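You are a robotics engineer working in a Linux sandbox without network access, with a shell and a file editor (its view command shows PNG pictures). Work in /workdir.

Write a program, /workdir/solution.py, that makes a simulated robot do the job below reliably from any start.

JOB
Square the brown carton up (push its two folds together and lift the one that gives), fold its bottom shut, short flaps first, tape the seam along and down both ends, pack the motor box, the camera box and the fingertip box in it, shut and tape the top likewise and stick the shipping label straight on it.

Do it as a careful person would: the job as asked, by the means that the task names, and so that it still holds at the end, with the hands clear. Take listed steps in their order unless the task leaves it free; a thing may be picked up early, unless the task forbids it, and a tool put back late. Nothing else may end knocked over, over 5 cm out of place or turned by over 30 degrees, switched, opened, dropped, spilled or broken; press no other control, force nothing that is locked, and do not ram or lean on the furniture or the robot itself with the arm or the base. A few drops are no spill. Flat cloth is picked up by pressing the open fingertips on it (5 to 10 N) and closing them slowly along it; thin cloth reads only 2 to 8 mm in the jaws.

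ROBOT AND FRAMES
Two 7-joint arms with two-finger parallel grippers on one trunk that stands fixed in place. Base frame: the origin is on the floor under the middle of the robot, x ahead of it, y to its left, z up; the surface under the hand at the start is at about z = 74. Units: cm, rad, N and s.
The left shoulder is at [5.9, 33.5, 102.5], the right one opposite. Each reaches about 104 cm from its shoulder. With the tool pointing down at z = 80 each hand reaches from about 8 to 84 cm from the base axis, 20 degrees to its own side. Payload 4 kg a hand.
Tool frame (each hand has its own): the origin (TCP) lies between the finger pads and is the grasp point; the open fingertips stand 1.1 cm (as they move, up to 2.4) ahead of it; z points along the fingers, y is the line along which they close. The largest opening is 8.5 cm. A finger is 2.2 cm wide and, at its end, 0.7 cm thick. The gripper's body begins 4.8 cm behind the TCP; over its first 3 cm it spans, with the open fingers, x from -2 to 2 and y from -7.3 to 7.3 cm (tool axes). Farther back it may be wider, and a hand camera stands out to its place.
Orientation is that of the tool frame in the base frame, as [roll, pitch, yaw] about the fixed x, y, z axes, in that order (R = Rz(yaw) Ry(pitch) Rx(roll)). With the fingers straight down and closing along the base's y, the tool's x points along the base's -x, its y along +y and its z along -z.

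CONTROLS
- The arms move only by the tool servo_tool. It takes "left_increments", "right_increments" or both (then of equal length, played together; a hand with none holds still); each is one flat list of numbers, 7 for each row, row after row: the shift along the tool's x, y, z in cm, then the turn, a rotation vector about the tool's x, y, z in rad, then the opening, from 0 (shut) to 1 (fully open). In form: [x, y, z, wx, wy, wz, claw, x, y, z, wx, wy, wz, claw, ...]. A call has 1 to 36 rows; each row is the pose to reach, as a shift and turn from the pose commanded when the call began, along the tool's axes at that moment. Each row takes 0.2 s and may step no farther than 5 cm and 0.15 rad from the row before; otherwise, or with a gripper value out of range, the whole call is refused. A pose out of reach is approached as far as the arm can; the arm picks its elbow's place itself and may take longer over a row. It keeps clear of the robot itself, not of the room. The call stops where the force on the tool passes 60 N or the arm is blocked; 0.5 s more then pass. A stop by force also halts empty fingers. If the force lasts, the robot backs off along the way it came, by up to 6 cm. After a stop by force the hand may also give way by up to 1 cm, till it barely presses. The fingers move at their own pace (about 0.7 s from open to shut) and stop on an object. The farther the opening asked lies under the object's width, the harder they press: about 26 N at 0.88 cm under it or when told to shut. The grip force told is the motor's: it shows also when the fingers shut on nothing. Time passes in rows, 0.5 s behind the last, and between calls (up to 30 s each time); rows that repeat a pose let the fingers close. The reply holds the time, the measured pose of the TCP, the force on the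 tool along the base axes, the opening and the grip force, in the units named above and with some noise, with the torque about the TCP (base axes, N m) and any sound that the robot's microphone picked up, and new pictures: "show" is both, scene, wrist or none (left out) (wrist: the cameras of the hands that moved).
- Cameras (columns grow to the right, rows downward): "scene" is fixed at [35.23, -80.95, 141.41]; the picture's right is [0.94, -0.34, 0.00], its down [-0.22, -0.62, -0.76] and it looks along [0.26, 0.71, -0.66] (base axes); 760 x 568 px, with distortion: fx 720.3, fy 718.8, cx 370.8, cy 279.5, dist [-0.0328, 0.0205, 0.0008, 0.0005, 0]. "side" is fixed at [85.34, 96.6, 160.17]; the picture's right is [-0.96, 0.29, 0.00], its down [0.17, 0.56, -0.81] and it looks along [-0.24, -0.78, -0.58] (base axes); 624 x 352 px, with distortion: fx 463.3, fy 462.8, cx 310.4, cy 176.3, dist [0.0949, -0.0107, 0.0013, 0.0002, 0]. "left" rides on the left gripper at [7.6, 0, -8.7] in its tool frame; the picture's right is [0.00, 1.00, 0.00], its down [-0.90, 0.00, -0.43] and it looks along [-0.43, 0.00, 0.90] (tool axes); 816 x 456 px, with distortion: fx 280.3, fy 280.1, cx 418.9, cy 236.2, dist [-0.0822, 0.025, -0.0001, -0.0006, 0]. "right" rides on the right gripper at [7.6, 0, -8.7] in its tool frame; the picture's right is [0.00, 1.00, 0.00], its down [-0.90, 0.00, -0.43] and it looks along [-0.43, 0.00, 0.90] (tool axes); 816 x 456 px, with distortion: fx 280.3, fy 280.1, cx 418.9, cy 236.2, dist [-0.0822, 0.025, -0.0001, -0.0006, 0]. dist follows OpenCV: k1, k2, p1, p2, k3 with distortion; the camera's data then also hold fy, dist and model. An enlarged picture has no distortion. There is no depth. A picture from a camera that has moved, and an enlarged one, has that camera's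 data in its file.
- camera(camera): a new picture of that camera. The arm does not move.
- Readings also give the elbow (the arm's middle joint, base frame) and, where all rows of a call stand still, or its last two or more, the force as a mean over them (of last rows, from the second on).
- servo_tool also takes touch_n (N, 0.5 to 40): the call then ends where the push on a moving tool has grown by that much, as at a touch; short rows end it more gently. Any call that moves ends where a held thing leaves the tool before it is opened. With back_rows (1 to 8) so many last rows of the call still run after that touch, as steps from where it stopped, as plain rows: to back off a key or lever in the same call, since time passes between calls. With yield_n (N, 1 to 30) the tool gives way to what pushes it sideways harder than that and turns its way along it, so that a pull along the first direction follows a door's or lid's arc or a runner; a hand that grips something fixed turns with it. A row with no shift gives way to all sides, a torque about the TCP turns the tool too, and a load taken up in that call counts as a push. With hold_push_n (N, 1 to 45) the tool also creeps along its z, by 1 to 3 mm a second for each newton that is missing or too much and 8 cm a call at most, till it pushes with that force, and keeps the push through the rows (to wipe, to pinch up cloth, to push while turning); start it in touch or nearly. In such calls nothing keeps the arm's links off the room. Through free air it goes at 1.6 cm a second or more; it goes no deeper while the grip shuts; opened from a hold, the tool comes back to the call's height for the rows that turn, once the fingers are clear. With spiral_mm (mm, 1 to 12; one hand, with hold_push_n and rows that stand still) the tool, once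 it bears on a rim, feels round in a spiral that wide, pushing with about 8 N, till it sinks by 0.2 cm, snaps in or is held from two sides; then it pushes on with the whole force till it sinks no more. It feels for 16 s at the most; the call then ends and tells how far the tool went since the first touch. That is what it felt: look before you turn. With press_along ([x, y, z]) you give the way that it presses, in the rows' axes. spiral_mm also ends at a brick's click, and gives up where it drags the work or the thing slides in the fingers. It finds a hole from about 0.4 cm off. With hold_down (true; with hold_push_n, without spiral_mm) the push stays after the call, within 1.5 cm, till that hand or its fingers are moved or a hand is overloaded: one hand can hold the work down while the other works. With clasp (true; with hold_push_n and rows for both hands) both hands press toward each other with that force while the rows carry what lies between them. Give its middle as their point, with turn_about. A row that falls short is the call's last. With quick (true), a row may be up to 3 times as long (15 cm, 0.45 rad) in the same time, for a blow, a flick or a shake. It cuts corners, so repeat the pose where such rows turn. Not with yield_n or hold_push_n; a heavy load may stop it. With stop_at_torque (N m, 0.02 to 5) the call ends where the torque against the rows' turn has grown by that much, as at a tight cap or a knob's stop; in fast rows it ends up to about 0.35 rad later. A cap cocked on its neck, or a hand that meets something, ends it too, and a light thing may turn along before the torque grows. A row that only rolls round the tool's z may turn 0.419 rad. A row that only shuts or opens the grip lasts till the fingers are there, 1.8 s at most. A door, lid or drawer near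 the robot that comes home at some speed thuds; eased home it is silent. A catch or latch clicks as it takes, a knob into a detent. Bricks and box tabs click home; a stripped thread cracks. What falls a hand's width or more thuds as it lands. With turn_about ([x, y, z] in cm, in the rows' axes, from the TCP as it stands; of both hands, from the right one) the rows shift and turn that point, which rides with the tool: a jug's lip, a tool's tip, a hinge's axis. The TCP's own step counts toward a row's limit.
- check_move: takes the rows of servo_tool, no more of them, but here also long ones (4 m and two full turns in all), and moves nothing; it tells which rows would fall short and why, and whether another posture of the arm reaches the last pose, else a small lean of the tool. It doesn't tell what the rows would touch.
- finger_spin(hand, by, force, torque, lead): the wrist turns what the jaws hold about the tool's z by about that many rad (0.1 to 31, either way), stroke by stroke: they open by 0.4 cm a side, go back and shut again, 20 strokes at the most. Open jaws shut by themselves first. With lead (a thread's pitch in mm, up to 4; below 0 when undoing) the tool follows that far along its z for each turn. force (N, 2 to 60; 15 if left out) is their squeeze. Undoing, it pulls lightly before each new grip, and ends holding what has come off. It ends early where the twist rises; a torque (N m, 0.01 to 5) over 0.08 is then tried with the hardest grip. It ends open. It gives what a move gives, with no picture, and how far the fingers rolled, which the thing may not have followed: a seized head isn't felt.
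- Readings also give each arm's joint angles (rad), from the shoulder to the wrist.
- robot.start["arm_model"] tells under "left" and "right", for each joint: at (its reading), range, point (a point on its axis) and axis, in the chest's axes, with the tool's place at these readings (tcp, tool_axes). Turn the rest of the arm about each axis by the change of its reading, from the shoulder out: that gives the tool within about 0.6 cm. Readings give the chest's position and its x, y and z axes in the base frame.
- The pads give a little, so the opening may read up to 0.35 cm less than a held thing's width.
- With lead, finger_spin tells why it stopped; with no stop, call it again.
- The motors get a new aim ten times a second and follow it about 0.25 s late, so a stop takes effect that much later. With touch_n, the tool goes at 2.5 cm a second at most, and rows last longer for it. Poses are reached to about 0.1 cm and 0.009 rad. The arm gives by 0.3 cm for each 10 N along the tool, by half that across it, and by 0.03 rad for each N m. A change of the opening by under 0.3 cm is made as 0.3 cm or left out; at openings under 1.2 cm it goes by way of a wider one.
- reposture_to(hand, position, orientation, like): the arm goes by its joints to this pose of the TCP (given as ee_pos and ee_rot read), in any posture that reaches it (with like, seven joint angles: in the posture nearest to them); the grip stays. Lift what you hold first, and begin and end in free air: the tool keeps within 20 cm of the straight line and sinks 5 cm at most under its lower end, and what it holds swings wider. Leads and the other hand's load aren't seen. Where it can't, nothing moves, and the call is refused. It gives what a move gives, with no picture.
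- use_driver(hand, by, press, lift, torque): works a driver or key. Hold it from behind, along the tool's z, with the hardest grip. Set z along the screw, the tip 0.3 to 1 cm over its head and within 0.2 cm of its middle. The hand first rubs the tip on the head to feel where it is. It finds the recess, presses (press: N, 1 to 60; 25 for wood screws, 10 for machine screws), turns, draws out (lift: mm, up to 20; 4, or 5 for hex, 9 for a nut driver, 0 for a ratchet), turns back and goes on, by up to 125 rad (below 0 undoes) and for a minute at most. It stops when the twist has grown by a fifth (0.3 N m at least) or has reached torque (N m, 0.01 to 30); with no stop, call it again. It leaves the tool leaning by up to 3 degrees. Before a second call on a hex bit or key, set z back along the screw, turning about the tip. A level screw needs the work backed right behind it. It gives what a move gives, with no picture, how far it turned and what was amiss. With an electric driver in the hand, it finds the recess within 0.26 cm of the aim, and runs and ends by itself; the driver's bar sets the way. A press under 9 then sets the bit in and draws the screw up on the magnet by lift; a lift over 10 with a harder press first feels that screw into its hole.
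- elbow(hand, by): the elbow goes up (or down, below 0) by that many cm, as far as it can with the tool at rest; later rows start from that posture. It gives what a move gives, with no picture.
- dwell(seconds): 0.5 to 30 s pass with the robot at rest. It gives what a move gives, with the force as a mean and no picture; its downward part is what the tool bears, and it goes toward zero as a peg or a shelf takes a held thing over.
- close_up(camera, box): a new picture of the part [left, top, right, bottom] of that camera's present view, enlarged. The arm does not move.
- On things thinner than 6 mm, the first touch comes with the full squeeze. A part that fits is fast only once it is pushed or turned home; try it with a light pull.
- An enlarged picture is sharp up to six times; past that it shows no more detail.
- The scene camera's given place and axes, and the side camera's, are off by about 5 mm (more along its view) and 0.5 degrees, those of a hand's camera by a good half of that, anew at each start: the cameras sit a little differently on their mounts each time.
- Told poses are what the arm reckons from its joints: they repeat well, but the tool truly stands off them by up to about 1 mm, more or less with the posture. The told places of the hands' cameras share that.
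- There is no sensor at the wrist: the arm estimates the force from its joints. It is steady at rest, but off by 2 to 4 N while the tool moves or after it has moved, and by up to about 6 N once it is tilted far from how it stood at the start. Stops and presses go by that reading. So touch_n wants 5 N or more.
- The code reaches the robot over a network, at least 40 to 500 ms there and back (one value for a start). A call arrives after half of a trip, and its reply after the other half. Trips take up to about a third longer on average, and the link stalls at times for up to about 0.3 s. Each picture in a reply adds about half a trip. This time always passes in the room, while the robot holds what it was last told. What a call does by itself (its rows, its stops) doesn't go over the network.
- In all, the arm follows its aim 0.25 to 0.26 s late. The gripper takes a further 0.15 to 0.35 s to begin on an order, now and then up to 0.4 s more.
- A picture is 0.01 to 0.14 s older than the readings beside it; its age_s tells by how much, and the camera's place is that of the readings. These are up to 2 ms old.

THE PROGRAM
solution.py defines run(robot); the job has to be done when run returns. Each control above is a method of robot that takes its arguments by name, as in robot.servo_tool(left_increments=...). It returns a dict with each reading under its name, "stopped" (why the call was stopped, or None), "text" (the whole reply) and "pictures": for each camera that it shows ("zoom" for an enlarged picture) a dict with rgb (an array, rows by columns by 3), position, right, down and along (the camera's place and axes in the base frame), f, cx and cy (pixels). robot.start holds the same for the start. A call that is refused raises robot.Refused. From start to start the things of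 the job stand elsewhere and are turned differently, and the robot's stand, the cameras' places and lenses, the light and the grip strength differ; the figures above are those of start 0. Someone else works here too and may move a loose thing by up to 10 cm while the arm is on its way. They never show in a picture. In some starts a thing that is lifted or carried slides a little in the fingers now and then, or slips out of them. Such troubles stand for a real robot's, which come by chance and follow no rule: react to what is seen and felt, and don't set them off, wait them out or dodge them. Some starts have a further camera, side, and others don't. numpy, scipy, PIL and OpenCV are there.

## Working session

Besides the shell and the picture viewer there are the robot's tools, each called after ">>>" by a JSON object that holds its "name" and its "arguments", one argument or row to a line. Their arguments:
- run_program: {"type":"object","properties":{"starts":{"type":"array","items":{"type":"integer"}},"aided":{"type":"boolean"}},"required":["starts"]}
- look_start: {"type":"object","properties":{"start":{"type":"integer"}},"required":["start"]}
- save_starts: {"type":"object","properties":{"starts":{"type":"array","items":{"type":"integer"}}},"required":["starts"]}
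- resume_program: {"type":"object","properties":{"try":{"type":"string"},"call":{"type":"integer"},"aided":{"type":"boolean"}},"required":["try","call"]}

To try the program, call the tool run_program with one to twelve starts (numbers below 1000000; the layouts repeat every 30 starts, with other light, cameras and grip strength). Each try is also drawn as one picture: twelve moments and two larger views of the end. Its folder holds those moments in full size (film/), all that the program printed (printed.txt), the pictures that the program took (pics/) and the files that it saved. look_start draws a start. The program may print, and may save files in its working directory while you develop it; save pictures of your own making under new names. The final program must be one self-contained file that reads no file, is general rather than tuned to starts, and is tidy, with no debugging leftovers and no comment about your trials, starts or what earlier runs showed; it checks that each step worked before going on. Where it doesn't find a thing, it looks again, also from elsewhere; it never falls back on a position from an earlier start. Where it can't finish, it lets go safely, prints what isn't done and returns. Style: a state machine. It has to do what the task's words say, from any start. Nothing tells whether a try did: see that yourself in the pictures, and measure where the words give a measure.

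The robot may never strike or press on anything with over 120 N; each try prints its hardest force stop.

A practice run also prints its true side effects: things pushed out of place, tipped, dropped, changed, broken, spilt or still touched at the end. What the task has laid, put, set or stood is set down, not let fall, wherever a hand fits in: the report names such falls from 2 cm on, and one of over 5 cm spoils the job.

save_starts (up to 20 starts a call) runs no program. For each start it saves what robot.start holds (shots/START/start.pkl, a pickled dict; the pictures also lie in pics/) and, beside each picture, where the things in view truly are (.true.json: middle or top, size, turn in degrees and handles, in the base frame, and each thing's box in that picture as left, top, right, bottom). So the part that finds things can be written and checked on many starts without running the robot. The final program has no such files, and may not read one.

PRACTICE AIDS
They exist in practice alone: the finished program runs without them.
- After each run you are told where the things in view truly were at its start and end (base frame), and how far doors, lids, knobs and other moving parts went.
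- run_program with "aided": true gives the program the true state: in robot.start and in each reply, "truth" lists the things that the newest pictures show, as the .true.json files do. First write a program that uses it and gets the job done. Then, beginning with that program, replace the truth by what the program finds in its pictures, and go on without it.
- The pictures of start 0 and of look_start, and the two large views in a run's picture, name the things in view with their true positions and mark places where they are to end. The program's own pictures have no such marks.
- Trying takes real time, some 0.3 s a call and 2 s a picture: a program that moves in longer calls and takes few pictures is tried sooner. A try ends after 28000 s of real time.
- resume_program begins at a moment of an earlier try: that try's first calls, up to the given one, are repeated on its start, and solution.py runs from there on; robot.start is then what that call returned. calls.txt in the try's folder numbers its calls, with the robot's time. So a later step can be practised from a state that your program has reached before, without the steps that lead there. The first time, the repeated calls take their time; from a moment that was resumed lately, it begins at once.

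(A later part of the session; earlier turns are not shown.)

```bash
cd /workdir; cat parts/f_job.py | sed -n 1,420p
```

```text
# --------------------------------------------------------------------------------------------------- job

# Where the arms reach all round the carton with ease, and the narrower range in which they can tape it: middle and spread.
HANDY = np.array([[47.0, -19.0, 8.0], [10, 12, 16]])
HANDY_FOR_TAPE = np.array([[48.0, -18.0, 17.0], [5, 8, 7]])
SHIFTS = (0, 3, 6, 9)
FLAPS = dict.fromkeys(("left", "right", "near", "far"), 8)
STEPS = ["square the carton", "fold the bottom shut", "tape the bottom", *(f"pack the {name}" for name in BOXES),
         "shut the top", "tape the top", "stick the label on"]


def moved(first, second, period=360, slack=1.0):
    """Whether two places differ by more than looking twice would explain, times `slack`."""
    return np.hypot(first.x - second.x, first.y - second.y) > 1.2 * slack or abs(wrap(first.yaw - second.yaw, period)) > 8 * slack


def skewed(carton, skew):
    """The lying carton with its walls at another angle and its lowest wall where it is."""
    x, y, _ = carton.at(HALF_V * (cos(carton.skew) - cos(skew)))
    return carton._replace(x=x, y=y, skew=skew)


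def opened_up(flat, shift):
    x, y, _ = flat.at(-shift)
    return skewed(flat._replace(x=x, y=y), 28)


Held = namedtuple("Held", "name width way_back")


class Job:
    """The state machine. Each state looks first, acts, and returns the next state; on Trouble it is tried again."""

    def __init__(self, robot):
        self.rig = Rig(robot)
        self.mounts, self.gains = dict.fromkeys(HANDS, np.zeros(6)), dict.fromkeys(HANDS, np.ones(3))
        self.bench, self.carton, self.places, self.packed = None, None, {}, {}
        self.held, self.grip, self.fallen = {}, None, set()
        self.gun_home, self.strips, self.taped = None, [], False
        self.visits, self.troubles, self.troubled, self.done = Counter(), Counter(), False, []

    def run(self, state="survey"):
        while state:
            try:
                self.visits[state] += 1
                if self.visits[state] > 16:
                    break
                state, self.troubled = getattr(self, state)(), False
            except (Trouble, self.rig.robot.Refused) as trouble:
                print(f"{state}: {trouble}")
                key = state, len(self.done)
                self.troubles[key] += 1
                self.troubled = True
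                self.back_off()
                if self.troubles[key] > 3:
                    break
        self.let_go()
        missing = [step for step in STEPS if step not in self.done]
        print("Not done: " + ", ".join(missing) + "." if missing else "The carton is packed, taped and labelled.")

    def finished(self, step):
        if step not in self.done:
            self.done.append(step)

    def took(self, hand, name, grip, load, way_back):
        self.held[hand], self.grip, self.rig.load[hand] = Held(name, self.rig.width(hand), way_back), grip, load
        self.fallen.discard(name)

    def emptied(self, hand):
        self.held.pop(hand, None)
        self.rig.load[hand] = NO_LOAD

    def still_holds(self, hand):
        """Whether a hand's load is still in its jaws; if not, it has fallen about there. The label is too thin to tell."""
        if hand in self.held and self.rig.width(hand) < 0.6 * self.held[hand].width - 0.1:
            name, pose = self.held[hand].name, self.rig.pose(hand)
            print(f"The {name} has slipped from the jaws.")
            x, y, _ = pose.p + pose.R @ self.rig.load[hand][:, :3].mean(0)
            self.places[name] = Place(x, y, self.places[name].yaw)
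            self.fallen.add(name)
            self.emptied(hand)
        return hand in self.held

    # Keeping clear

    def things(self, *but):
        but += tuple(held.name for held in self.held.values())
        return [solid for name, place in self.places.items() if name not in but for solid in blocks_of(name, place)]

    def around(self, *but):
        """The blocks of everything but the carton and the things named."""
        return self.bench.blocks + self.things(*but)

    def everything(self, *but):
        return self.around(*but) + [self.carton.bounds()]

    def back_off(self):
        """Draws the hands back and up from wherever they were interrupted."""
        for hand in HANDS:
            self.rig.resync(hand)
            pose = self.rig.aim[hand]
            rise = min(16, 109 - pose.p[2])
            if self.still_holds(hand) and pose.p[2] < 120:
                rise = max(rise, 6)
            back = shifted(pose, -pose.R[:, 2] * 2)
            for _ in range(2):
                if rise < 1 or not self.rig.move({hand: [back, above(back, rise)]}, cm=2):
                    break

    def let_go(self):
        """Puts back what is still held and takes both hands away from the work."""
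        try:
            for hand in filter(self.still_holds, HANDS):
                name, _, way_back = self.held[hand]
                if name == "gun":
                    self.return_gun()
                else:
                    plan = self.rig.plan(hand, [(0, way_back)], self.everything("feeder"))
                    self.rig.begin({hand: plan}, self.everything(), settle=False)
                    self.set_down(hand, plan)
            for hand in HANDS if self.carton else ():
                self.rig.park(hand, self.everything())
        except (Trouble, self.rig.robot.Refused) as trouble:
            print(f"clearing away: {trouble}")

    # Looking

    def snap(self, hand, load_hidden=True):
        picture = self.rig.note(self.rig.robot.camera(camera=hand))["pictures"][hand]
        view = View(picture, np.vstack([self.rig.balls(each, self.rig.load[each] if load_hidden else NO_LOAD) for each in HANDS]))
        view.calibrate(self.mounts[hand], self.gains[hand])
        return view

    def look(self, options, blocks=None):
        """Pictures from the best of the options given for one hand or both."""
        blocks = blocks or self.everything()
        if len(options) == 2:
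            plans = self.rig.plan_both(options, blocks)
        else:
            plans = {hand: self.rig.plan(hand, choices, blocks, load=self.rig.load[hand]) for hand, choices in options.items()}
        self.rig.begin(plans, blocks, settle=False)
        return [self.snap(hand) for hand in options]

    def watch(self, *guesses, **steps):
        """Looks at the carton from both sides and measures its place and the angles named in `steps`."""
        for azimuth, elevation, distance in ((105, 52, 42), (135, 62, 48)):
            views = self.look({hand: sights(self.carton.centre, self.carton.yaw + SIDE[hand] * azimuth, elevation, distance)
                               for hand in HANDS if hand not in self.held})
            match = Match(views, Carton.shape, self.things())
            fits = [match.fit(guess, {"x": 3, "y": 3, "yaw": 8, **steps}, 6) for guess in guesses or [self.carton]]
            carton = max(fits, key=lambda fit: match.tally(fit)[0] if -5 < fit.skew < 135 else -np.inf)
            if match.agreement(carton) > 0.88:
                self.carton = carton
                return views
        raise Trouble("the carton is not seen as it should be")

    def confirm(self, *hands, slack=1):
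        """A last look from where the hands stand ready: the carton must still be where it was measured."""
        match = Match([self.snap(hand) for hand in hands], Carton.shape, self.things())
        carton = match.fit(self.carton, {"x": 2, "y": 2, "yaw": 6}, 3, hold=600)
        if moved(carton, self.carton, slack=slack):
            self.carton = carton
            raise Trouble("the carton has been moved")

    def make_sure(self, name, hand):
        """A last look from where a hand stands ready: the thing must still be where it was found."""
        known, views, fallen = self.places[name], [self.snap(hand)], name in self.fallen
        if fallen or name == "label":
            match = Match(views, partial(shape_at, name), self.carton.blocks() if name in BOXES else [])
            self.places[name] = match.fit(known, {"x": 0.8, "y": 0.8, "yaw": 4}, 3, hold=200)
            seen = match.agreement(self.places[name]) > (0.6 if fallen else 0.85)
        else:
            seen = self.see(name, views)
        if not seen or moved(known, self.places[name], 180 if name in BOXES else 360, 2 if fallen else 1):
            raise Trouble(f"the {name} has been moved")

    def glance(self, target, azimuth, elevation, distance):
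        """A picture of a point, by the hand on its side of the carton; none if that hand cannot get there."""
        hand = "left" if target[1] > self.carton.y else "right"
        options = sights(target, SIDE[hand] * azimuth, elevation, distance)
        return self.look({hand: options}) if self.rig.rate(hand, options, self.everything()) else []

    def searching(self, name):
        """Pictures to find a thing in: from above its last place, from farther off, then from all sides of the carton."""
        last = np.array([*self.places[name][:2], KINDS[name].level])
        for sight in ((160, 74, 32), (100, 65, 44), (200, 60, 44)):
            yield from self.glance(last, *sight)
        for u, v, azimuth in ((-28, 0, 110), (28, 0, 110), (0, -14, 180), (0, 16, 60)):
            yield from self.glance(on_bench(self.carton.at(u, v), 3), azimuth, 68, 42)

    def look_for(self, name):
        """Finds a thing; one that has fallen or does not show as usual is measured from two sides."""
        views = []
        for view in self.searching(name):
            views.append(view)
            if name not in self.fallen and self.see(name, [view]):
                return self.places[name]
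            if name != "label" and self.see_fallen(name, views[-2:]):
                middle = frame_of(self.places[name], KINDS[name].level)[0]
                if self.see_fallen(name, self.glance(middle, 70, 62, 30) + self.glance(middle, 165, 62, 30) + [view]):
                    return self.places[name]
        raise Trouble(f"the {name} is not seen")

    def see_fallen(self, name, views):
        """Like see, for a box or the gun on whichever side it rests; the gun may also lie on the carton."""
        things, top = self.things(name), self.carton.at(up=SHUT_TOP)[2] - TABLE
        if name in BOXES:
            place = find_fallen_box(name, views, things + self.carton.blocks(), barred=self.bench.blocks)
        else:
            place = find_fallen_gun(views, things + self.carton.blocks()) or find_fallen_gun(views, things, top)
        if place and name == "gun" and lies_flat(place):
            self.places[name] = Place(*place[:3])
        elif place:
            self.places[name] = place
            self.fallen.add(name)
        return place is not None

    def see(self, name, views):
        """Updates a thing's place from pictures; False if they do not show it."""
        hiding = self.carton.blocks() if self.carton else []
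        if name in BOXES:
            hiding += [solid for other in ("gun", "label", "tape roll") if other in self.places for solid in blocks_of(other, self.places[other])]
        place = find(name, views, hiding, self.bench.blocks if self.bench and name != "gun" else [])
        if place:
            self.places[name] = place
            if name == "label":
                self.places["feeder"] = place
        return place is not None

    def look_round(self):
        """Brings the places of the loose things up to date; those not seen keep their last place."""
        for hand, names in (("left", [name for name in ("label", *BOXES) if name in self.places]), ("right", ["gun"])):
            middle = np.mean([(*self.places[name][:2], TABLE + 3) for name in names], 0)
            views = self.look({hand: sights(middle, SIDE[hand] * 120, 72, 42)})
            for name in names:
                self.see(name, views)

    def survey(self):
        """Looks over the bench from several sides, finds how the cameras sit on their mounts, and finds the things."""
        rig, again = self.rig, self.visits["survey"] - 1
        unknown = [MAST, block((80, 0, 88), np.eye(3), (42, 200, 30)), block((45, 0, 80), np.eye(3), (60, 200, 14))]
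        rig.play({hand: [opened(above(rig.aim[hand], max(0, 107 - rig.aim[hand].p[2])), 1.0)] for hand in HANDS})
        views = {hand: [self.snap(hand)] for hand in HANDS}
        for x, azimuth, elevation, roll in ((42, 180, 78, 180), (52, 170, 58, 180), (48, 90, 74, 0)):
            options = {hand: sights(np.array([x, y + again * 5 * (-1) ** again, 76.0]), SIDE[hand] * azimuth, elevation, 47, (roll,))
                       for hand, y in (("left", 10), ("right", -42))}
            for hand, view in zip(HANDS, self.look(options, unknown)):
                views[hand].append(view)
        self.mounts, self.gains = find_mounts(views), {hand: colour_gain(views[hand]) for hand in HANDS}
        for hand in HANDS:
            for view in views[hand]:
                view.calibrate(self.mounts[hand], self.gains[hand])
        views = views["left"] + views["right"]
        self.bench, self.places = find_bench(views), {}
        unseen = [name for name in ("gun", "label", *BOXES) if not self.see(name, views)]
        self.places.update(find_bystanders(views))
        carton = find_flat_carton(views, self.things())
        unseen += ["bench"] * (self.bench is None) + ["carton"] * (carton is None)
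        if unseen:
            raise Trouble("not seen: " + ", ".join(unseen))
        self.carton, self.gun_home = carton, self.places["gun"]
        return "place_flat"

    # Squaring the carton

    def placings(self, carton, places, wanted, front=0.5, margin=0.0):
        """The cost of standing a carton at places: too near other things, or over the bench's edge."""
        gap, nearest = carton.gaps(places, self.around())
        return crowding(gap - margin, wanted) + 3 * np.maximum(self.bench.front + front - nearest, 0)

    def opening_costs(self, places):
        """Rough costs (places, SHIFTS) of opening the flat carton at places and sliding it right meanwhile."""
        flat, u = self.carton, np.c_[-sin(places[:, 2]), cos(places[:, 2]), np.zeros(len(places))]

        def finger_gaps(reach, heights):
            balls = [[[*on_bench(place + along * reach + [aside, 0, 0], height), 1.3] for height in heights]
                     for aside in (-3, 0, 3) for place, along in zip(places, u)]
            return gap_to_blocks(np.array(balls), self.around()).reshape(3, -1).max(0)

        cost = self.placings(flat, places, 2) + crowding(finger_gaps(22.7, (1.5, 4)), 2) + crowding(finger_gaps(-22.7, (1.5, 4)), 2)
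        totals = []
        for shift in SHIFTS:
            front = places + u * (9.1 - shift)
            totals.append(self.placings(flat._replace(skew=135), front + u * 6.5, 2.5) + self.placings(flat._replace(skew=22), front - u * 8.6, 2.5)
                          + crowding(finger_gaps(-21.5 - shift, (7.5,)), 2) + np.linalg.norm(front[:, :2] - [49, -18], axis=1) ** 2 / 100 + shift / 12)
        return (cost + np.abs(places[:, 2]) / 10)[:, None] + np.transpose(totals)

    def opening_plans(self, flat, shift):
        return self.rig.plan_both({hand: opening_options(hand, flat, shift) for hand in HANDS}, self.around(), tried=5)

    def best_opening(self, places, tries):
        """The best way to open and square the flat carton at one of some places: its cost, the carton there, and the shift."""
        def cost_at(way):
            flat = self.carton.moved_to(way)
            return cost_of(lambda: self.opening_plans(flat, way[3]), lambda: self.squaring_plans(opened_up(flat, way[3])))

        ways = np.array([(*place, shift) for place in places for shift in SHIFTS])
        cost, row = best_place(ways, self.opening_costs(places).ravel(), cost_at, tries, 7)
        return cost, self.carton.moved_to(ways[row or 0]), ways[row or 0, 3]

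    def place_flat(self):
        """Drags the flat carton to where there is room to open it, unless it lies there."""
        if self.visits["place_flat"] > 1:
            self.watch()
        here = self.best_opening(np.array([self.carton[:3]]), 3)[0]
        if here < 7 + 2 * self.visits["place_flat"]:
            return "open_up"
        places = np.array(list(product(np.arange(self.bench.front + 15, self.bench.front + 23, 1.2), np.arange(-44, -12, 1.2), (-6, 0, 6))))
        cost, goal, _ = self.best_opening(places, 6)
        if min(here, cost) == np.inf:
            raise Trouble("there is no room to open the carton")
        if here < cost + 1.5 * self.visits["place_flat"]:
            return "open_up"
        plans = self.rig.plan_both({hand: drag_options(hand, self.rig.arms[hand].shoulder, self.carton, goal) for hand in HANDS}, self.around())
        self.start(plans)
        self.play(plans, 1, 2)
        self.play(plans, 2, 3, cm=0.5, rest=1)
        self.play(plans, 3, 4, cm=1.2, rad=0.04)
        self.carton = goal
        self.play(plans, 4, 5)
        return "place_flat"

    def start(self, plans):
        """Brings the hands to the starts of their plans and makes sure of the carton."""
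        self.rig.begin(plans, self.everything())
        self.confirm(*plans)

    def play(self, plans, first, end=None, **options):
        self.rig.play({hand: plan.path[first:end] for hand, plan in plans.items()}, **options)

    def open_up(self):
        """Pushes the two folds together and lifts the right one, which gives."""
        if self.visits["open_up"] > 1:
            self.watch(self.carton._replace(skew=FLAT), self.carton._replace(skew=25), skew=8)
            if self.carton.skew > 16:
                return "square"
            self.carton = self.carton._replace(skew=max(self.carton.skew, FLAT))
        cost, _, shift = self.best_opening(np.array([self.carton[:3]]), 3)
        if cost == np.inf:
            return "place_flat"
        plans = self.opening_plans(self.carton, shift)
        self.start(plans)
        self.play(plans, 1, 2, cm=3)
        self.play(plans, 2, 7, cm=0.5, rad=0.05)
        self.play(plans, 7, 12, cm=1.2, rad=0.06, rest=5)
        self.play(plans, 12, 16, cm=1.2, rad=0.06)
        self.carton = opened_up(self.carton, shift)
        self.play(plans, 16)
        return "square"

    def squaring_plans(self, carton):
        swept = [solid for skew in np.linspace(carton.skew, 135, 4) for solid in skewed(carton, skew).blocks()[5:8]]
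        return self.rig.pair({"left": self.rig.rate("left", overbend_options("left", carton), self.around() + swept, tried=12),
                              "right": self.rig.rate("right", overbend_options("right", carton), self.around())})

    def square(self):
        """Folds the walls far past square and holds them there, since they spring back, until they rest square."""
        self.watch(*(skewed(self.carton, skew) for skew in (30, 60, 90)), skew=12)
        if self.carton.skew < 16:
            return "open_up"
        if self.carton.skew > 86:
            self.finished("square the carton")
            self.look_round()
            return "turn"
        plans = self.squaring_plans(self.carton)
        self.start(plans)
        self.play(plans, 1, 2, cm=2.5)
        self.play(plans, 2, 3, cm=0.6, rest=1)
        self.play(plans, 3, 10, cm=1.2, rest=2)
        for pose in between(*plans["right"].path[9:11], 7):
            if np.linalg.norm(self.rig.force("right")) < 13:
                self.rig.play({"right": [pose]}, rest=2)
        self.rig.wait(5)
        self.play(plans, 11, 13, cm=1.5)
        self.carton = skewed(self.carton, 90)
        self.play(plans, 13, cm=3)
        return "square"

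    # Turning it over

    def station(self, roll, *works):
        """The best place for the carton in that attitude; works make the plans for what is to be done there, the last first."""
        carton, (middle, spread) = self.carton._replace(roll=roll), HANDY_FOR_TAPE if self.taping_plans in works else HANDY
        places = np.array(list(product(np.arange(38, 60, 2.0), np.arange(-36, -6, 2.0), (0, 7, 13, 18, 24))))
        rough = self.placings(carton, places, 5, -0.5, 1.7 + self.visits["askew"]) + (((places - middle) / spread) ** 2).sum(1)

        def cost_at(place):
            goal = carton.moved_to(place)
            swept = max(self.placings(stage, [stage[:3]], 2, -9)[0] for stage in carry_stages(self.carton, goal)[1:-1])
            return swept + cost_of(*(partial(work, goal) for work in (*works, partial(self.carry_plans, self.carton))))

        cost, row = best_place(places, rough, cost_at, 8, 3 + 4.8 * len(works))
        if row is not None:
            return carton.moved_to(places[row])
        if len(works) < 2:
            raise Trouble("there is no place to work on the carton")
        return self.station(roll, *works[1:])

    def carry_plans(self, start, goal):
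        return self.rig.plan_both({hand: carry_options(hand, start, goal) for hand in HANDS}, self.around(), tried=10)

    def rolling_plans(self, carton):
        return self.carry_plans(carton, carton._replace(roll=carton.roll + (-90 if carton.sealed else 90)))

    def carry(self, goal):
        plans = self.carry_plans(self.carton, goal)
        self.start(plans)
        self.play(plans, 1, 2)
        self.play(plans, 2, 3, cm=0.7, rest=2)
        self.carton = goal
        self.play(plans, 3, 11, cm=1.5, rad=0.08)
        self.play(plans, 11, 12, cm=0.3)
        self.rig.release({hand: plan.path[12:13] for hand, plan in plans.items()}, cm=0.7)
        self.play(plans, 13)

    def turn(self):
        """Rolls the carton by quarter turns till the end to be worked on is up; one that stands askew is set down anew."""
        wanted = -90 if self.carton.sealed else 90
```

```bash
cd /workdir; sed -n 420,760p parts/f_job.py
```

```text
        wanted = -90 if self.carton.sealed else 90
        if self.visits["turn"] > 1:
            self.watch_rolled()
        if self.carton.roll == wanted:
            return "pack" if self.carton.sealed else "fold_short"
        if self.carton.roll % 90:
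            self.visits["askew"] += 1
            self.look_round()
        else:
            self.make_room(self.rolling_plans)
        roll = np.clip(90 * round(self.carton.roll / 90 + 0.55 * np.sign(wanted)), -90, 90)
        works = {90: (self.taping_plans, self.bottom_plans, self.short_plans), 0: (self.rolling_plans,),
                 -90: (self.taping_plans, self.top_plans, self.short_plans, self.packing_plans)}
        self.carry(self.station(roll, *works[roll]))
        return "turn"

    def watch_rolled(self):
        """Like watch, for a carton that may lie on another side than thought, or have come down on something."""
        sealed = self.carton.sealed
        views = self.watch() if sealed else self.watch(self.carton, self.carton._replace(roll=90 - self.carton.roll))
        match = Match(views, Carton.shape, self.things())
        if sealed:
            self.carton = match.fit(as_tape_tells(views, self.carton), {"x": 1, "y": 1, "yaw": 3, **FLAPS})
        askew = match.fit(self.carton, {"x": 3, "y": 1, "yaw": 3, "roll": 10})
        if abs(askew.roll - self.carton.roll) > 12 and match.agreement(askew) > match.agreement(self.carton) + 0.025:
            self.carton = askew

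    def make_room(self, work, hard=12):
        """Moves the carton to a better place if the arms can hardly do a work on it where it stands."""
        key = work.__name__, len(self.done)
        if cost_of(partial(work, self.carton)) > hard + 6 * self.visits[key]:
            self.visits[key] += 1
            self.carry(self.station(self.carton.roll, work))
            self.watch()

    # Folding the flaps

    def short_plans(self, carton):
        return self.rig.plan_both({hand: short_flap_options(hand, carton, 120 if carton.sealed else 163) for hand in HANDS}, self.around())

    def fold_short(self):
        """Folds both short flaps at once, so that the carton stays put; the bottom's so far that they stay in."""
        sealed = self.carton.sealed
        views = self.watch_flaps("left", "right")
        if not sealed and min(self.carton.left, self.carton.right) > 45:
            self.carton = self.carton._replace(**{hand: short_flap_angle(views, self.carton, SIDE[hand]) for hand in HANDS})
        if min(self.carton.left, self.carton.right) > (52 if sealed else 87):
            return "fold_top" if sealed else "fold_bottom"
        self.make_room(self.short_plans)
        plans = self.short_plans(self.carton)
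        self.start(plans)
        self.play(plans, 1, 2)
        self.play(plans, 2, 11, cm=1.3)
        self.rig.wait(3)
        self.carton = self.carton.folded(63 if sealed else 95, 0)
        self.play(plans, 11, cm=2.5)
        return "fold_short"

    def watch_flaps(self, *flaps):
        """Like watch, for flaps of which each may have stayed open."""
        angles = product(*({getattr(self.carton, flap), 0} for flap in flaps))
        return self.watch(*(self.carton._replace(**dict(zip(flaps, each))) for each in angles), **dict.fromkeys(flaps, 15))

    def flaps_folded(self):
        """Whether both long flaps stand as folded card springs back; if not, they are taken to be open."""
        self.watch_flaps("near", "far")
        if all(38 < angle < 80 for angle in (self.carton.near, self.carton.far)):
            return True
        self.carton = self.carton.folded(63 if self.carton.sealed else 92, 0)
        return False

    def bottom_plans(self, carton):
        return self.rig.plan_both({hand: long_flap_options(hand, carton, 1.5, 96) for hand in HANDS}, self.around())

    def fold_bottom(self):
        """Folds both long flaps at once over the short ones."""
        if self.visits["fold_bottom"] > 1 and self.flaps_folded():
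            self.finished("fold the bottom shut")
            return "fetch_gun"
        self.make_room(self.bottom_plans)
        plans = self.bottom_plans(self.carton)
        self.start(plans)
        self.play(plans, 1, 2)
        self.play(plans, 2, 8, cm=1.3)
        self.rig.wait(2)
        self.carton = self.carton.folded(92, 50)
        self.play(plans, 8, cm=2.5)
        return "fold_bottom"

    def top_plans(self, carton):
        """Plans for the left hand at the near flap, the right one on the short flaps, and the right one at the far flap."""
        hold, nears = short_flap_hold(carton), long_flap_options("left", carton, 4, 95)
        plans = self.rig.plan_both({"left": [(cost, path[:2] + path[1:8]) for cost, path in nears],
                                    "right": [(0, hold + [opened(hold[-1], 0.62)] * 5 + [opened(hold[0], 0.62)])]}, self.around())
        far = self.rig.plan("right", long_flap_options("right", carton, 5, 95, (1, -1)), self.around(), beside=plans["left"].balls[-1])
        return {"near": plans["left"]._replace(path=nears[plans["left"].index][1]), "hold": plans["right"], "far": far}

    def fold_top(self):
        """The right hand holds the short flaps down while the left folds and pins the near flap; then it folds the far one."""
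        if self.visits["fold_top"] > 1 and self.flaps_folded():
            self.finished("shut the top")
            return "fetch_gun"
        self.make_room(self.top_plans)
        rig, carton = self.rig, self.carton
        near, hold, far = self.top_plans(carton).values()
        self.start({"left": near, "right": hold})
        rig.play({"left": near.path[1:2], "right": hold.path[1:2]})
        rig.play({"right": hold.path[2:3]}, cm=1, rest=1)
        rig.grip("right", 0.62)
        rig.play({"left": near.path[2:8]}, cm=1.3, rest=1)
        self.carton = carton.folded(90, 0)._replace(near=90)
        rig.release({"right": hold.path[-1:]}, cm=2)
        if not rig.travel("right", far, self.everything()):
            raise Trouble("the right hand finds no way behind the far flap")
        rig.play({"right": far.path[:2]})
        rig.play({"right": far.path[2:8]}, cm=1.3)
        rig.wait(2)
        self.carton = carton.folded(88, 50)
        rig.play({"left": near.path[8:], "right": far.path[8:]}, cm=2)
        return "fold_top"

    # Taping

    def fetch_gun(self):
        """Takes the tape gun by its handle; one that lies badly is taken as it can be, and first laid down properly."""
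        if self.taped and self.troubles["fetch_gun", len(self.done)] > 2:
            print("The tape gun is not put back.")
            return "check_tape"
        if not self.taped:
            self.make_room(self.taping_plans)
        rig, place = self.rig, self.look_for("gun")
        at_home = lies_flat(place) and self.gun_home and not moved(place, self.gun_home, slack=2.5)
        if self.taped and at_home:
            return "check_tape"
        if lies_flat(place) and not at_home and "gun" not in self.fallen:
            self.gun_home = place
        grip, plan = self.gun_grip_at(place)
        if plan is None:
            self.pull_free("gun", ["right"], [gun_taking(place, grip)[-1] for _, grip in makeshift_grips(place)], self.gun_home)
            return "fetch_gun"
        rig.begin({"right": plan}, self.everything())
        rig.play({"right": plan.path[1:2]})
        self.make_sure("gun", "right")
        path = gun_taking(self.places["gun"], grip)
        rig.play({"right": path[1:]}, cm=1.5, rest=1, touch_n=20)
        if abs(rig.grip("right", 0) - (3.3 if grip.side % 180 else 2.0)) > 0.7:
            rig.grip("right", path[-1].opening)
            raise Trouble("the tape gun's handle is not in the jaws")
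        self.took("right", "gun", grip, gun_load(grip), None)
        rig.move({"right": [opened(above(path[-1], 11), 0)]}, cm=3)
        return "tape" if grip == GUN_GRIP and not self.taped else "return_gun"

    def gun_grip_at(self, place):
        """The best grip on the gun and the plan to take it, if any, with a view to what is to be done with it next."""
        rig, blocks = self.rig, self.everything("gun")
        grips = [(0, GUN_GRIP)] if lies_flat(place) else []
        if "gun" in self.fallen or not grips:
            grips += makeshift_grips(place)
        plans = rig.rate("right", [(cost, gun_taking(place, grip)) for cost, grip in grips], blocks + blocks_of("gun", place)[:2])
        laters = {index: self.gun_plans(self.carton, grip) if grip == GUN_GRIP and not self.taped
                  else rig.rate("right", gun_returns(self.gun_home, grip), blocks, gun_load(grip))
                  for index, (_, grip) in enumerate(grips) if any(plan.index == index for plan in plans[:40])}
        plan = min((plan for plan in plans if laters.get(plan.index)), key=lambda plan: onward(plan, laters[plan.index]), default=None)
        return (grips[plan.index][1], plan) if plan else (None, None)

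    def measure_grip(self):
        """Measures how the gun sits in the jaws; False if it is gone."""
        rig = self.rig
        view, pose = self.snap("right", load_hidden=False), rig.pose("right")
        if not self.still_holds("right"):
            return False

        def shape_of(grip, eye):
            p, R = hand_on_gun(grip)
            return gun_shape(pose.p - pose.R @ R.T @ p, pose.R @ R.T, eye)

        match = Match([view], shape_of)
        guess = max((self.grip._replace(lean=self.grip.lean + turn) for turn in sorted(range(-30, 46, 5), key=abs)), key=match.agreement)
        self.grip = match.fit(guess, {"lean": 3, "along": 0.6, "high": 0.3}, 4, hold=200)
        rig.load["right"] = gun_load(self.grip)
        return True

    def gun_sits_well(self):
        return self.measure_grip() and abs(self.grip.lean - GUN_GRIP.lean) < 9 and abs(self.grip.along - GUN_GRIP.along) < 1.5

    def bear(self, inward, wanted, give, free, hand="right"):
        """Moves a hand in or out till it presses as hard as wanted, and tells how far in it went."""
        rig, start, depth = self.rig, self.rig.aim[hand], 0
        for _ in range(7):
            missing = wanted + (rig.force(hand) - free) @ inward
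            if abs(missing) < wanted / 4:
                return depth
            depth += np.clip(missing * give, -0.35, 0.35)
            rig.play({hand: [shifted(start, inward * depth)]}, rest=2)
        if missing > wanted / 2:
            raise Trouble(f"the {hand} hand meets nothing to press on")
        return depth

    def tape(self):
        """Lays one strip up the right end, along the seam and down the left end, while the left hand holds the carton."""
        if not self.gun_sits_well():
            return "return_gun"
        if self.troubled or self.strips:
            self.watch(near=12, far=12)
        rig, carton = self.rig, self.carton
        try:
            gun, ahead, beside, behind = self.taping_plans(carton, self.grip).values()
        except Trouble:
            return "return_gun"
        rig.begin({"left": ahead, "right": gun}, self.everything())
        self.confirm("left")
        self.hold_down(ahead)
        self.carton = carton.folded(90, 90)

        def roll(stretch, shift=0, cm=1.0):
            rig.play({"right": [shifted(pose, shift) for pose in taping(carton, TAPE_WAY[stretch], self.grip)]}, cm=cm, rad=0.06, rest=2)

        def press_on_top(stretch, wanted, give):
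            longer = self.bear(-Z, wanted, give, free) / sin(TAPE_WAY[stretch][-1][2])
            self.grip = self.grip._replace(along=self.grip.along + longer)

        if not self.gun_sits_well():
            rig.release({"left": ahead.path[:1]}, cm=2)
            return "return_gun"
        roll("near", cm=3)
        free = rig.force("right")
        roll("start")
        shift = carton.u * self.bear(carton.u, 6.5, 0.13, free)
        roll("foot", shift)
        rig.sounds.clear()
        roll("up", shift)
        press_on_top("up", 11, 0.025)
        roll("first third")
        self.hold_down(beside, instead_of=ahead)
        press_on_top("first third", 10, 0.04)
        roll("second third")
        press_on_top("second third", 9, 0.05)
        roll("last third")
        self.hold_down(behind, instead_of=beside)
        roll("past", cm=0.7)
        for beyond in np.arange(0, 4, 0.7):
            roll("over", carton.u * beyond, cm=0.7)
            if (rig.force("right") - free)[2] < 6:
                break
        roll("in", carton.u * beyond, cm=0.7)
        shift = carton.u * (beyond - self.bear(-carton.u, 7.5, 0.1, free))
        roll("down", shift)
        self.strips.append(not any("snap" in sound for sound in rig.sounds))
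        roll("cut", shift)
        off, up = taping(carton, TAPE_WAY["away"], self.grip)
        rig.play({"right": [off]}, cm=1)
        rig.release({"left": behind.path[:1]}, cm=2)
        rig.park("left", self.everything())
        rig.move({"right": [up]}, cm=3)
        self.taped = self.strips[-1] or len(self.strips) > 1
        return "return_gun" if self.taped else "tape"

    def hold_down(self, plan, instead_of=None):
        rig = self.rig
        if instead_of:
            rig.release({"left": [above(instead_of.path[-1], 7)]}, cm=2)
            rig.grip("left", 0)
            if not rig.travel("left", plan, self.everything()):
                raise Trouble("the left hand finds no way to its next hold")
        rig.play({"left": plan.path[:1]}, rest=2)
        rig.play({"left": plan.path[1:2]}, cm=2.5)
        rig.play({"left": plan.path[2:]}, cm=0.6, rest=1)

    def gun_plans(self, carton, grip):
        return self.rig.rate("right", [(0, taping(carton, sum(TAPE_WAY.values(), []), grip))], self.around("gun"), gun_load(grip))

    def taping_plans(self, carton, grip=GUN_GRIP):
        """Plans for the gun, and for the left hand's three holds."""
        rig, blocks = self.rig, self.around("gun")
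        ends = dict(zip(TAPE_WAY, 3 * (np.cumsum([len(way) for way in TAPE_WAY.values()]) - 1)))
        stretches = np.s_[ends["first third"]::-6], np.s_[ends["first third"]:ends["last third"] + 1:2], np.s_[ends["last third"]:-3:6]
        ways = []
        for gun in self.gun_plans(carton, grip)[:6:2]:
            plans = {"gun": gun}
            for (name, hold), stretch in zip(TAPE_HOLDS.items(), stretches):
                found = rig.rate("left", hold_options(carton, **hold), blocks, beside=np.vstack(gun.balls[stretch]), tried=10)
                if not found:
                    break
                plans[name] = found[0]
            else:
                ways.append((sum(plan.cost for plan in plans.values()), plans))
                if ways[-1][0] < 9:
                    break
        if not ways:
            raise Trouble("the arms have no way to tape the carton")
        return min(ways, key=lambda way: way[0])[1]

    def return_gun(self):
        """Lays the tape gun back where it was taken from; one that has slipped from the jaws is picked up again."""
        rig = self.rig
        if not self.measure_grip():
            return "fetch_gun"
        grip = as_laid_down(self.grip)
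        plan = rig.plan("right", gun_returns(self.gun_home, grip), self.everything(), load=gun_load(grip))
        rig.begin({"right": plan}, self.everything())
        if not self.measure_grip():
            return "fetch_gun"
        _, near, down, *away = gun_returns(self.gun_home, as_laid_down(self.grip))[plan.index][1]
        rig.play({"right": [near]}, cm=3, rest=1)
        rig.move({"right": [above(down, -2)]}, cm=0.5, touch_n=9)
        if not self.still_holds("right"):
            self.back_off()
            return "fetch_gun"
        rig.grip("right", away[0].opening)
        self.emptied("right")
        self.places["gun"] = self.gun_home
        if self.grip.side:
            self.fallen.add("gun")
        rig.release({"right": [shifted(pose, rig.aim["right"].p - down.p) for pose in away]}, cm=2)
        return "check_tape" if self.taped and not self.grip.side else "fetch_gun"

    def check_tape(self):
        """The flaps must stay shut, and the tape must show along the seam and down both ends; else another strip is laid."""
        views, self.taped = self.watch(near=12, far=12), False
        if min(self.carton.near, self.carton.far) < 76:
            return "fetch_gun" if len(self.strips) < 4 else None
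        self.carton = self.carton._replace(near=90, far=90)
        if tape_shows(views, self.carton) is None:
            ends = {hand: self.carton.at(SIDE[hand] * HALF_U, up=2) for hand in HANDS}
            views += self.look({hand: sights(ends[hand], self.carton.yaw + SIDE[hand] * 100, 40, 30) for hand in HANDS})
        if tape_shows(views, self.carton):
            self.finished("tape the top" if self.carton.sealed else "tape the bottom")
        elif len(self.strips) < 3:
            return "fetch_gun"
        self.strips = []
        if self.carton.sealed:
            return "take_label"
        self.carton = self.carton._replace(sealed=True).folded(0, 0)
        self.look_round()
        return "turn"

    # Packing

    def pick_options(self, name, holds):
        """Options for holds (lean, offset) on a box from either end; the index of an option is twice that of its hold."""
        place, options = self.places[name], []
```

```bash
cd /workdir; sed -n 760,1000p parts/f_job.py
```

```text
        place, options = self.places[name], []
        for (lean, offset), turn in product(holds, (0, 180)):
            down = holding_box(name, place._replace(yaw=place.yaw + turn), lean, offset, 1.8)
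            options.append((abs(offset) / 1.5 + abs(lean) / 30, [above(down, 14), above(down, 7), down]))
        return options

    def pick_plans(self, hand, name, holds):
        """The plans to pick a box up, each with its hold."""
        plans = self.rig.rate(hand, self.pick_options(name, holds), self.everything(name), tried=2 * len(holds))
        return [(holds[plan.index // 2], plan) for plan in plans]

    def slot_plans(self, hand, name, holds, carton):
        """The plans to set a box into its slot, best first, for each hold that allows it."""
        ways = list(product(holds, slots_for(name, {**self.packed, **self.places}[name], carton, self.packed), (0, 180)))
        downs = [holding_box(name, place._replace(yaw=place.yaw + turn), *hold, 0.9) for hold, place, turn in ways]
        options = [(0, [above(down, 21.5), above(down, 10), above(down, 5), down]) for down in downs]
        yielding = carton._replace(skew=90, **{flap: max(getattr(carton, flap) - 9, -2) for flap in FLAPS})
        walls = [solid for k, solid in enumerate(yielding.blocks()) if not 4 <= k < 8]
        plans = {}
        for plan in self.rig.rate(hand, options, self.around(name) + walls, tried=len(options)):
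            plans.setdefault(ways[plan.index][0], []).append(plan)
        return plans

    def packing_plans(self, carton):
        """Plans for the left hand, which is nearest to the boxes, at the slots that are hardest to reach."""
        plans = {}
        for name in ("motor box", "camera box"):
            ways = [best for best, *_ in self.slot_plans("left", name, [(0, 0), (13, 0)], carton).values()]
            plans[name] = min(ways, key=lambda plan: plan.cost, default=Plan(6, None, None, None, None))
        return plans

    def pack(self):
        """Picks the next box up; one that no hand can take straight to its slot is first drawn to a better place."""
        name = next((name for name in BOXES if name not in self.packed), None)
        if name is None:
            return "fold_short"
        if self.visits["pack"] > 1:
            self.watch(**FLAPS)
        if name in self.fallen and self.lies_inside(name, self.look({"left": sights(self.carton.centre, 180, 78, 42)})):
            return "pack"
        self.look_for(name)
        holds = list(product((0, 7, 13), (0, 1.2, -1.2)))
        slots = {hand: self.slot_plans(hand, name, holds, self.carton) for hand in HANDS}
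        easiest = {hand: min(best.cost for best, *_ in slots[hand].values()) for hand in HANDS if slots[hand]}
        if not easiest:
            self.carry(self.station(self.carton.roll, self.packing_plans))
            return "pack"
        ways = [(onward(plan, slots[hand][hold]), hand, hold, plan)
                for hand in easiest for hold, plan in self.pick_plans(hand, name, holds) if hold in slots[hand]]
        cost, hand, hold, plan = min(ways, key=lambda way: way[0], default=(np.inf, None, None, None))
        if cost > min(easiest.values()) + 8.5 + 5 * self.visits[name]:
            self.visits[name] += 1
            takers = [hand for hand in easiest if easiest[hand] < min(easiest.values()) + 3]
            self.pull_free(name, takers, [path[-1] for _, path in self.pick_options(name, holds[:1])])
            return "pack"
        self.pick(hand, name, hold, plan)
        return "stow"

    def pick(self, hand, name, hold, plan):
        rig = self.rig
        rig.begin({hand: plan}, self.everything())
        rig.play({hand: plan.path[1:2]})
        self.make_sure(name, hand)
        down = min((path[-1] for _, path in self.pick_options(name, [hold])), key=lambda pose: np.linalg.norm(pose.R - plan.path[-1].R))
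        rig.play({hand: [above(down, 4)]})
        rig.play({hand: [down]}, cm=1, touch_n=14)
        size = size_of(name, self.places[name])
        if not min(size) - 0.55 < rig.grip(hand, 0) < size[1] + 0.55:
            rig.grip(hand, down.opening)
            raise Trouble(f"the {name} is not in the jaws")
        self.took(hand, name, hold, box_load(size, *hold), [above(down, 14), above(down, 3), down])
        rig.move({hand: [opened(above(down, 14), 0)]}, cm=3)

    def set_down(self, hand, plan):
        """Lowers the held thing along a plan till it touches, lets go and leaves the same way."""
        rig, path = self.rig, plan.path
        rig.play({hand: [opened(pose, 0) for pose in path[:-1]]}, cm=2.5)
        for touch in (7, 14):
            rig.move({hand: [opened(above(path[-1], -0.4), 0)]}, cm=0.5, touch_n=touch)
            if rig.pose(hand).p[2] < path[-1].p[2] + 0.8 or not self.still_holds(hand):
                break
        rig.grip(hand, path[-1].opening)
        self.emptied(hand)
        rig.release({hand: path[-2::-1]}, cm=3)

    def stow(self):
        """Sets the held box into its slot and looks that it lies there."""
        hand = next(filter(self.still_holds, HANDS), None)
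        if hand is None:
            return "pack"
        if self.troubled:
            self.watch(**FLAPS)
        name = self.held[hand].name
        plan, *_ = self.slot_plans(hand, name, [self.grip], self.carton).get(self.grip, [None])
        if plan is None:
            raise Trouble(f"the {name} cannot be brought to its slot")
        self.rig.begin({hand: plan}, self.everything(), settle=False)
        self.confirm(OTHER[hand], hand, slack=2)
        self.set_down(hand, plan)
        self.places[name] = Place(*plan.path[-1].p[:2], self.carton.yaw)
        self.fallen.add(name)
        self.lies_inside(name, [self.snap(hand)])
        return "pack"

    def lies_inside(self, name, views):
        carton = self.carton
        outside = [block(carton.at(u * (HALF_U + 101), v * (HALF_V + 101)), yawed(carton.yaw), (200, 200, 40)) for u, v in ((1, 0), (-1, 0), (0, 1), (0, -1))]
        place = spot(name, views, [], CARTON_FLOOR, outside) or find_fallen_box(name, views, [], CARTON_FLOOR, outside)
        if place:
            self.packed[name] = place
            del self.places[name]
            self.finished(f"pack the {name}")
        return place is not None

    def pull_free(self, name, takers, grips, home=None):
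        """Draws a thing along, by a fingertip on its top, to where one of the hands named can take it by one of some grips."""
        rig, place, blocks = self.rig, self.places[name], self.everything(name)
        own, mesh = blocks_of(name, place), np.array(list(product(np.linspace(-1, 1, 4), repeat=3)))
        top = own[0].centre + Z * (np.abs(own[0].R[2]) @ own[0].half)
        shifts = np.array([yawed(way) @ X * reach for way in range(0, 360, 15) for reach in (4, 7, 11, 16, 24)])
        swept = np.vstack([solid.centre + (mesh * solid.half) @ solid.R.T for solid in own]) + shifts[:, None, None] * np.linspace(0, 1, 9)[:, None, None]
        gaps = gap_to_blocks(np.pad(swept, [(0, 0)] * 3 + [(0, 1)]), blocks)
        clear = (gaps.min(1) > np.minimum(gaps[:, 0] - 0.1, 0.7)) & (top[0] + shifts[:, 0] > self.bench.front + 2 + 1.5 * own[0].half.max())

        def awkwardness(grip, hand):
            span = np.linalg.norm(grip.p + shifts - grip.R[:, 2] * WRIST - rig.arms[hand].shoulder, axis=1)
            gap = gap_to_blocks(hand_balls(grip.p + shifts, grip.R, grip.opening), blocks)
            return crowding(gap, 3.5) + (np.maximum(span - 60, 0) + np.maximum(36 - span, 0)) / 3

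        costs = np.min([awkwardness(grip, hand) for grip in grips for hand in takers], 0) + np.linalg.norm(shifts, axis=1) / 15
        costs += np.linalg.norm(shifts[:, :2] + place[:2] - home[:2], axis=1) / 6 if home else 0
        best = [k for k in np.argsort(costs) if clear[k]]
        for tried in (best[:3], best[3:15:2]):
            options = [(costs[k] + cost, path) for k in tried for cost, path in pull_options(top, shifts[k])]
            ways = [(plan, hand) for hand in HANDS if options for plan in rig.rate(hand, options, blocks)[:1]]
            if ways:
                break
        else:
            raise Trouble(f"no hand can get at the {name}")
        plan, hand = min(ways, key=lambda way: way[0].cost)
        rig.begin({hand: plan}, self.everything())
        self.make_sure(name, hand)
        self.play({hand: plan}, 1, 2, rest=2)
        free = rig.force(hand)
        self.play({hand: plan}, 2, 3, cm=0.4, rest=2)
        rig.play({hand: [above(plan.path[3], -self.bear(-Z, 11, 0.03, free, hand))]}, cm=0.8)
        self.places[name] = place._replace(**dict(zip("xy", (plan.path[3].p - plan.path[2].p)[:2] + place[:2])))
        self.play({hand: plan}, 4)

    # Labelling

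    def label_plans(self, carton):
        """The plan to take the label, by a hold in which it can also be laid on; its cost is that of both."""
        takings = [(abs(pinch.turn) / 20, label_taking(self.places["label"], pinch)) for pinch in LABEL_HOLDS]
        takes = self.rig.rate("left", takings, self.around("label", "feeder") + [carton.bounds()])
        lays = self.rig.rate("left", [(0, label_laying(*label_place(carton), pinch)) for pinch in LABEL_HOLDS], self.around())
        plans = [take._replace(cost=onward(take, [lay for lay in lays if lay.index == take.index])) for take in takes]
        if not any(plan.cost < np.inf for plan in plans):
            raise Trouble("the left hand has no way to the label")
        return {"left": min(plans, key=lambda plan: plan.cost)}

    def take_label(self):
        """Pinches the label's overhanging end and peels it off the feeder."""
        if "left" in self.held:
            return "lay_label"
        rig, known = self.rig, self.look_for("label")
        self.make_room(self.label_plans, 16)
        plan = self.label_plans(self.carton)["left"]
        rig.begin({"left": plan}, self.everything())
        self.make_sure("label", "left")
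        path = plan.path
        rig.play({"left": path[1:2]}, cm=3)
        rig.play({"left": path[2:3]}, cm=1)
        rig.grip("left", 0)
        hanging = [[*(Z * finger_reach(0) + yawed(known.yaw) @ [5, aside, -4] @ path[-1].R), 4] for aside in (-2.5, 2.5)]
        self.took("left", "label", LABEL_HOLDS[plan.index], np.array(hanging), [opened(pose, 0.3) for pose in path[:1:-1]])
        for pose, cm, rad in zip(path[3:], (0.4, 0.5, 1.2, 1.2), (0.04, 0.1, 0.1, 0.1)):
            rig.release({"left": [pose]}, cm=cm, rad=rad)
        return "lay_label"

    def measure_pinch(self):
        """How the label hangs from the left hand, as the right one sees it; None if it is neither seen nor felt."""
        view, pose = self.snap("right", load_hidden=False), self.rig.pose("left")
        match = Match([view], lambda pinch, _: placed(LABEL_SHAPE, *hanging_label(pose, pinch)))
        pinch = match.fit(self.grip, {"turn": 5, "droop": 8}, 4, hold=30)
        if match.agreement(pinch) > 0.62:
            return pinch
        return self.grip if self.rig.width("left") > 0.015 else None

    def lay_label(self):
        """Lays the label down from its far end, which the right hand presses while the left one lets go."""
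        if self.troubled:
            self.watch()
        rig, (middle, way) = self.rig, label_place(self.carton)
        lay = rig.plan("left", [(0, label_laying(middle, way, self.grip))], self.around())
        press = rig.plan("right", press_options([middle + way * 3.7], way), self.around(), beside=np.vstack(lay.balls[::3]))
        rig.begin({"left": lay, "right": press}, self.everything())
        self.confirm("right")
        pinch = self.measure_pinch()
        if pinch is None:
            self.emptied("left")
            return "take_label"
        if abs(pinch.turn - self.grip.turn) > 4 and self.visits["lay_label"] < 4:
            self.grip = pinch
            return "lay_label"
        for pose, cm in zip(lay.path[1:5], (2, 0.6, 0.6, 0.6)):
            rig.release({"left": [pose]}, cm=cm)
        rig.play({"right": press.path[1:2]})
        rig.play({"right": press.path[2:3]}, cm=0.4, rest=2)
        rig.grip("left", 0.25)
        self.emptied("left")
        del self.places["label"]
        rig.release({"left": lay.path[5:6]}, cm=0.5)
        rig.play({"left": lay.path[6:]})
        rig.release({"right": press.path[3:]}, cm=2)
        return "press_label"

    def press_label(self):
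        """Presses the label down all along, and looks that it lies straight on the shut carton."""
        rig, (middle, way) = self.rig, label_place(self.carton)
        plan = rig.plan("right", press_options([middle + way * along for along in (3.7, 0, -3.7)], way), self.around())
        rig.begin({"right": plan}, self.everything())
        rig.play({"right": plan.path[1:2]})
        rig.play({"right": plan.path[2:-1]}, cm=0.6)
        rig.play({"right": plan.path[-1:]})
        views = self.look({hand: sights(middle, SIDE[hand] * 120, 65, 34) for hand in HANDS})
        label = label_on(views, self.carton)
        if label is None or abs(wrap(label.yaw - self.carton.yaw - 90, 180)) > 8:
            print("The label does not lie straight on the carton.")
        else:
            self.finished("stick the label on")
        return None


def run(robot):
    Job(robot).run()
```

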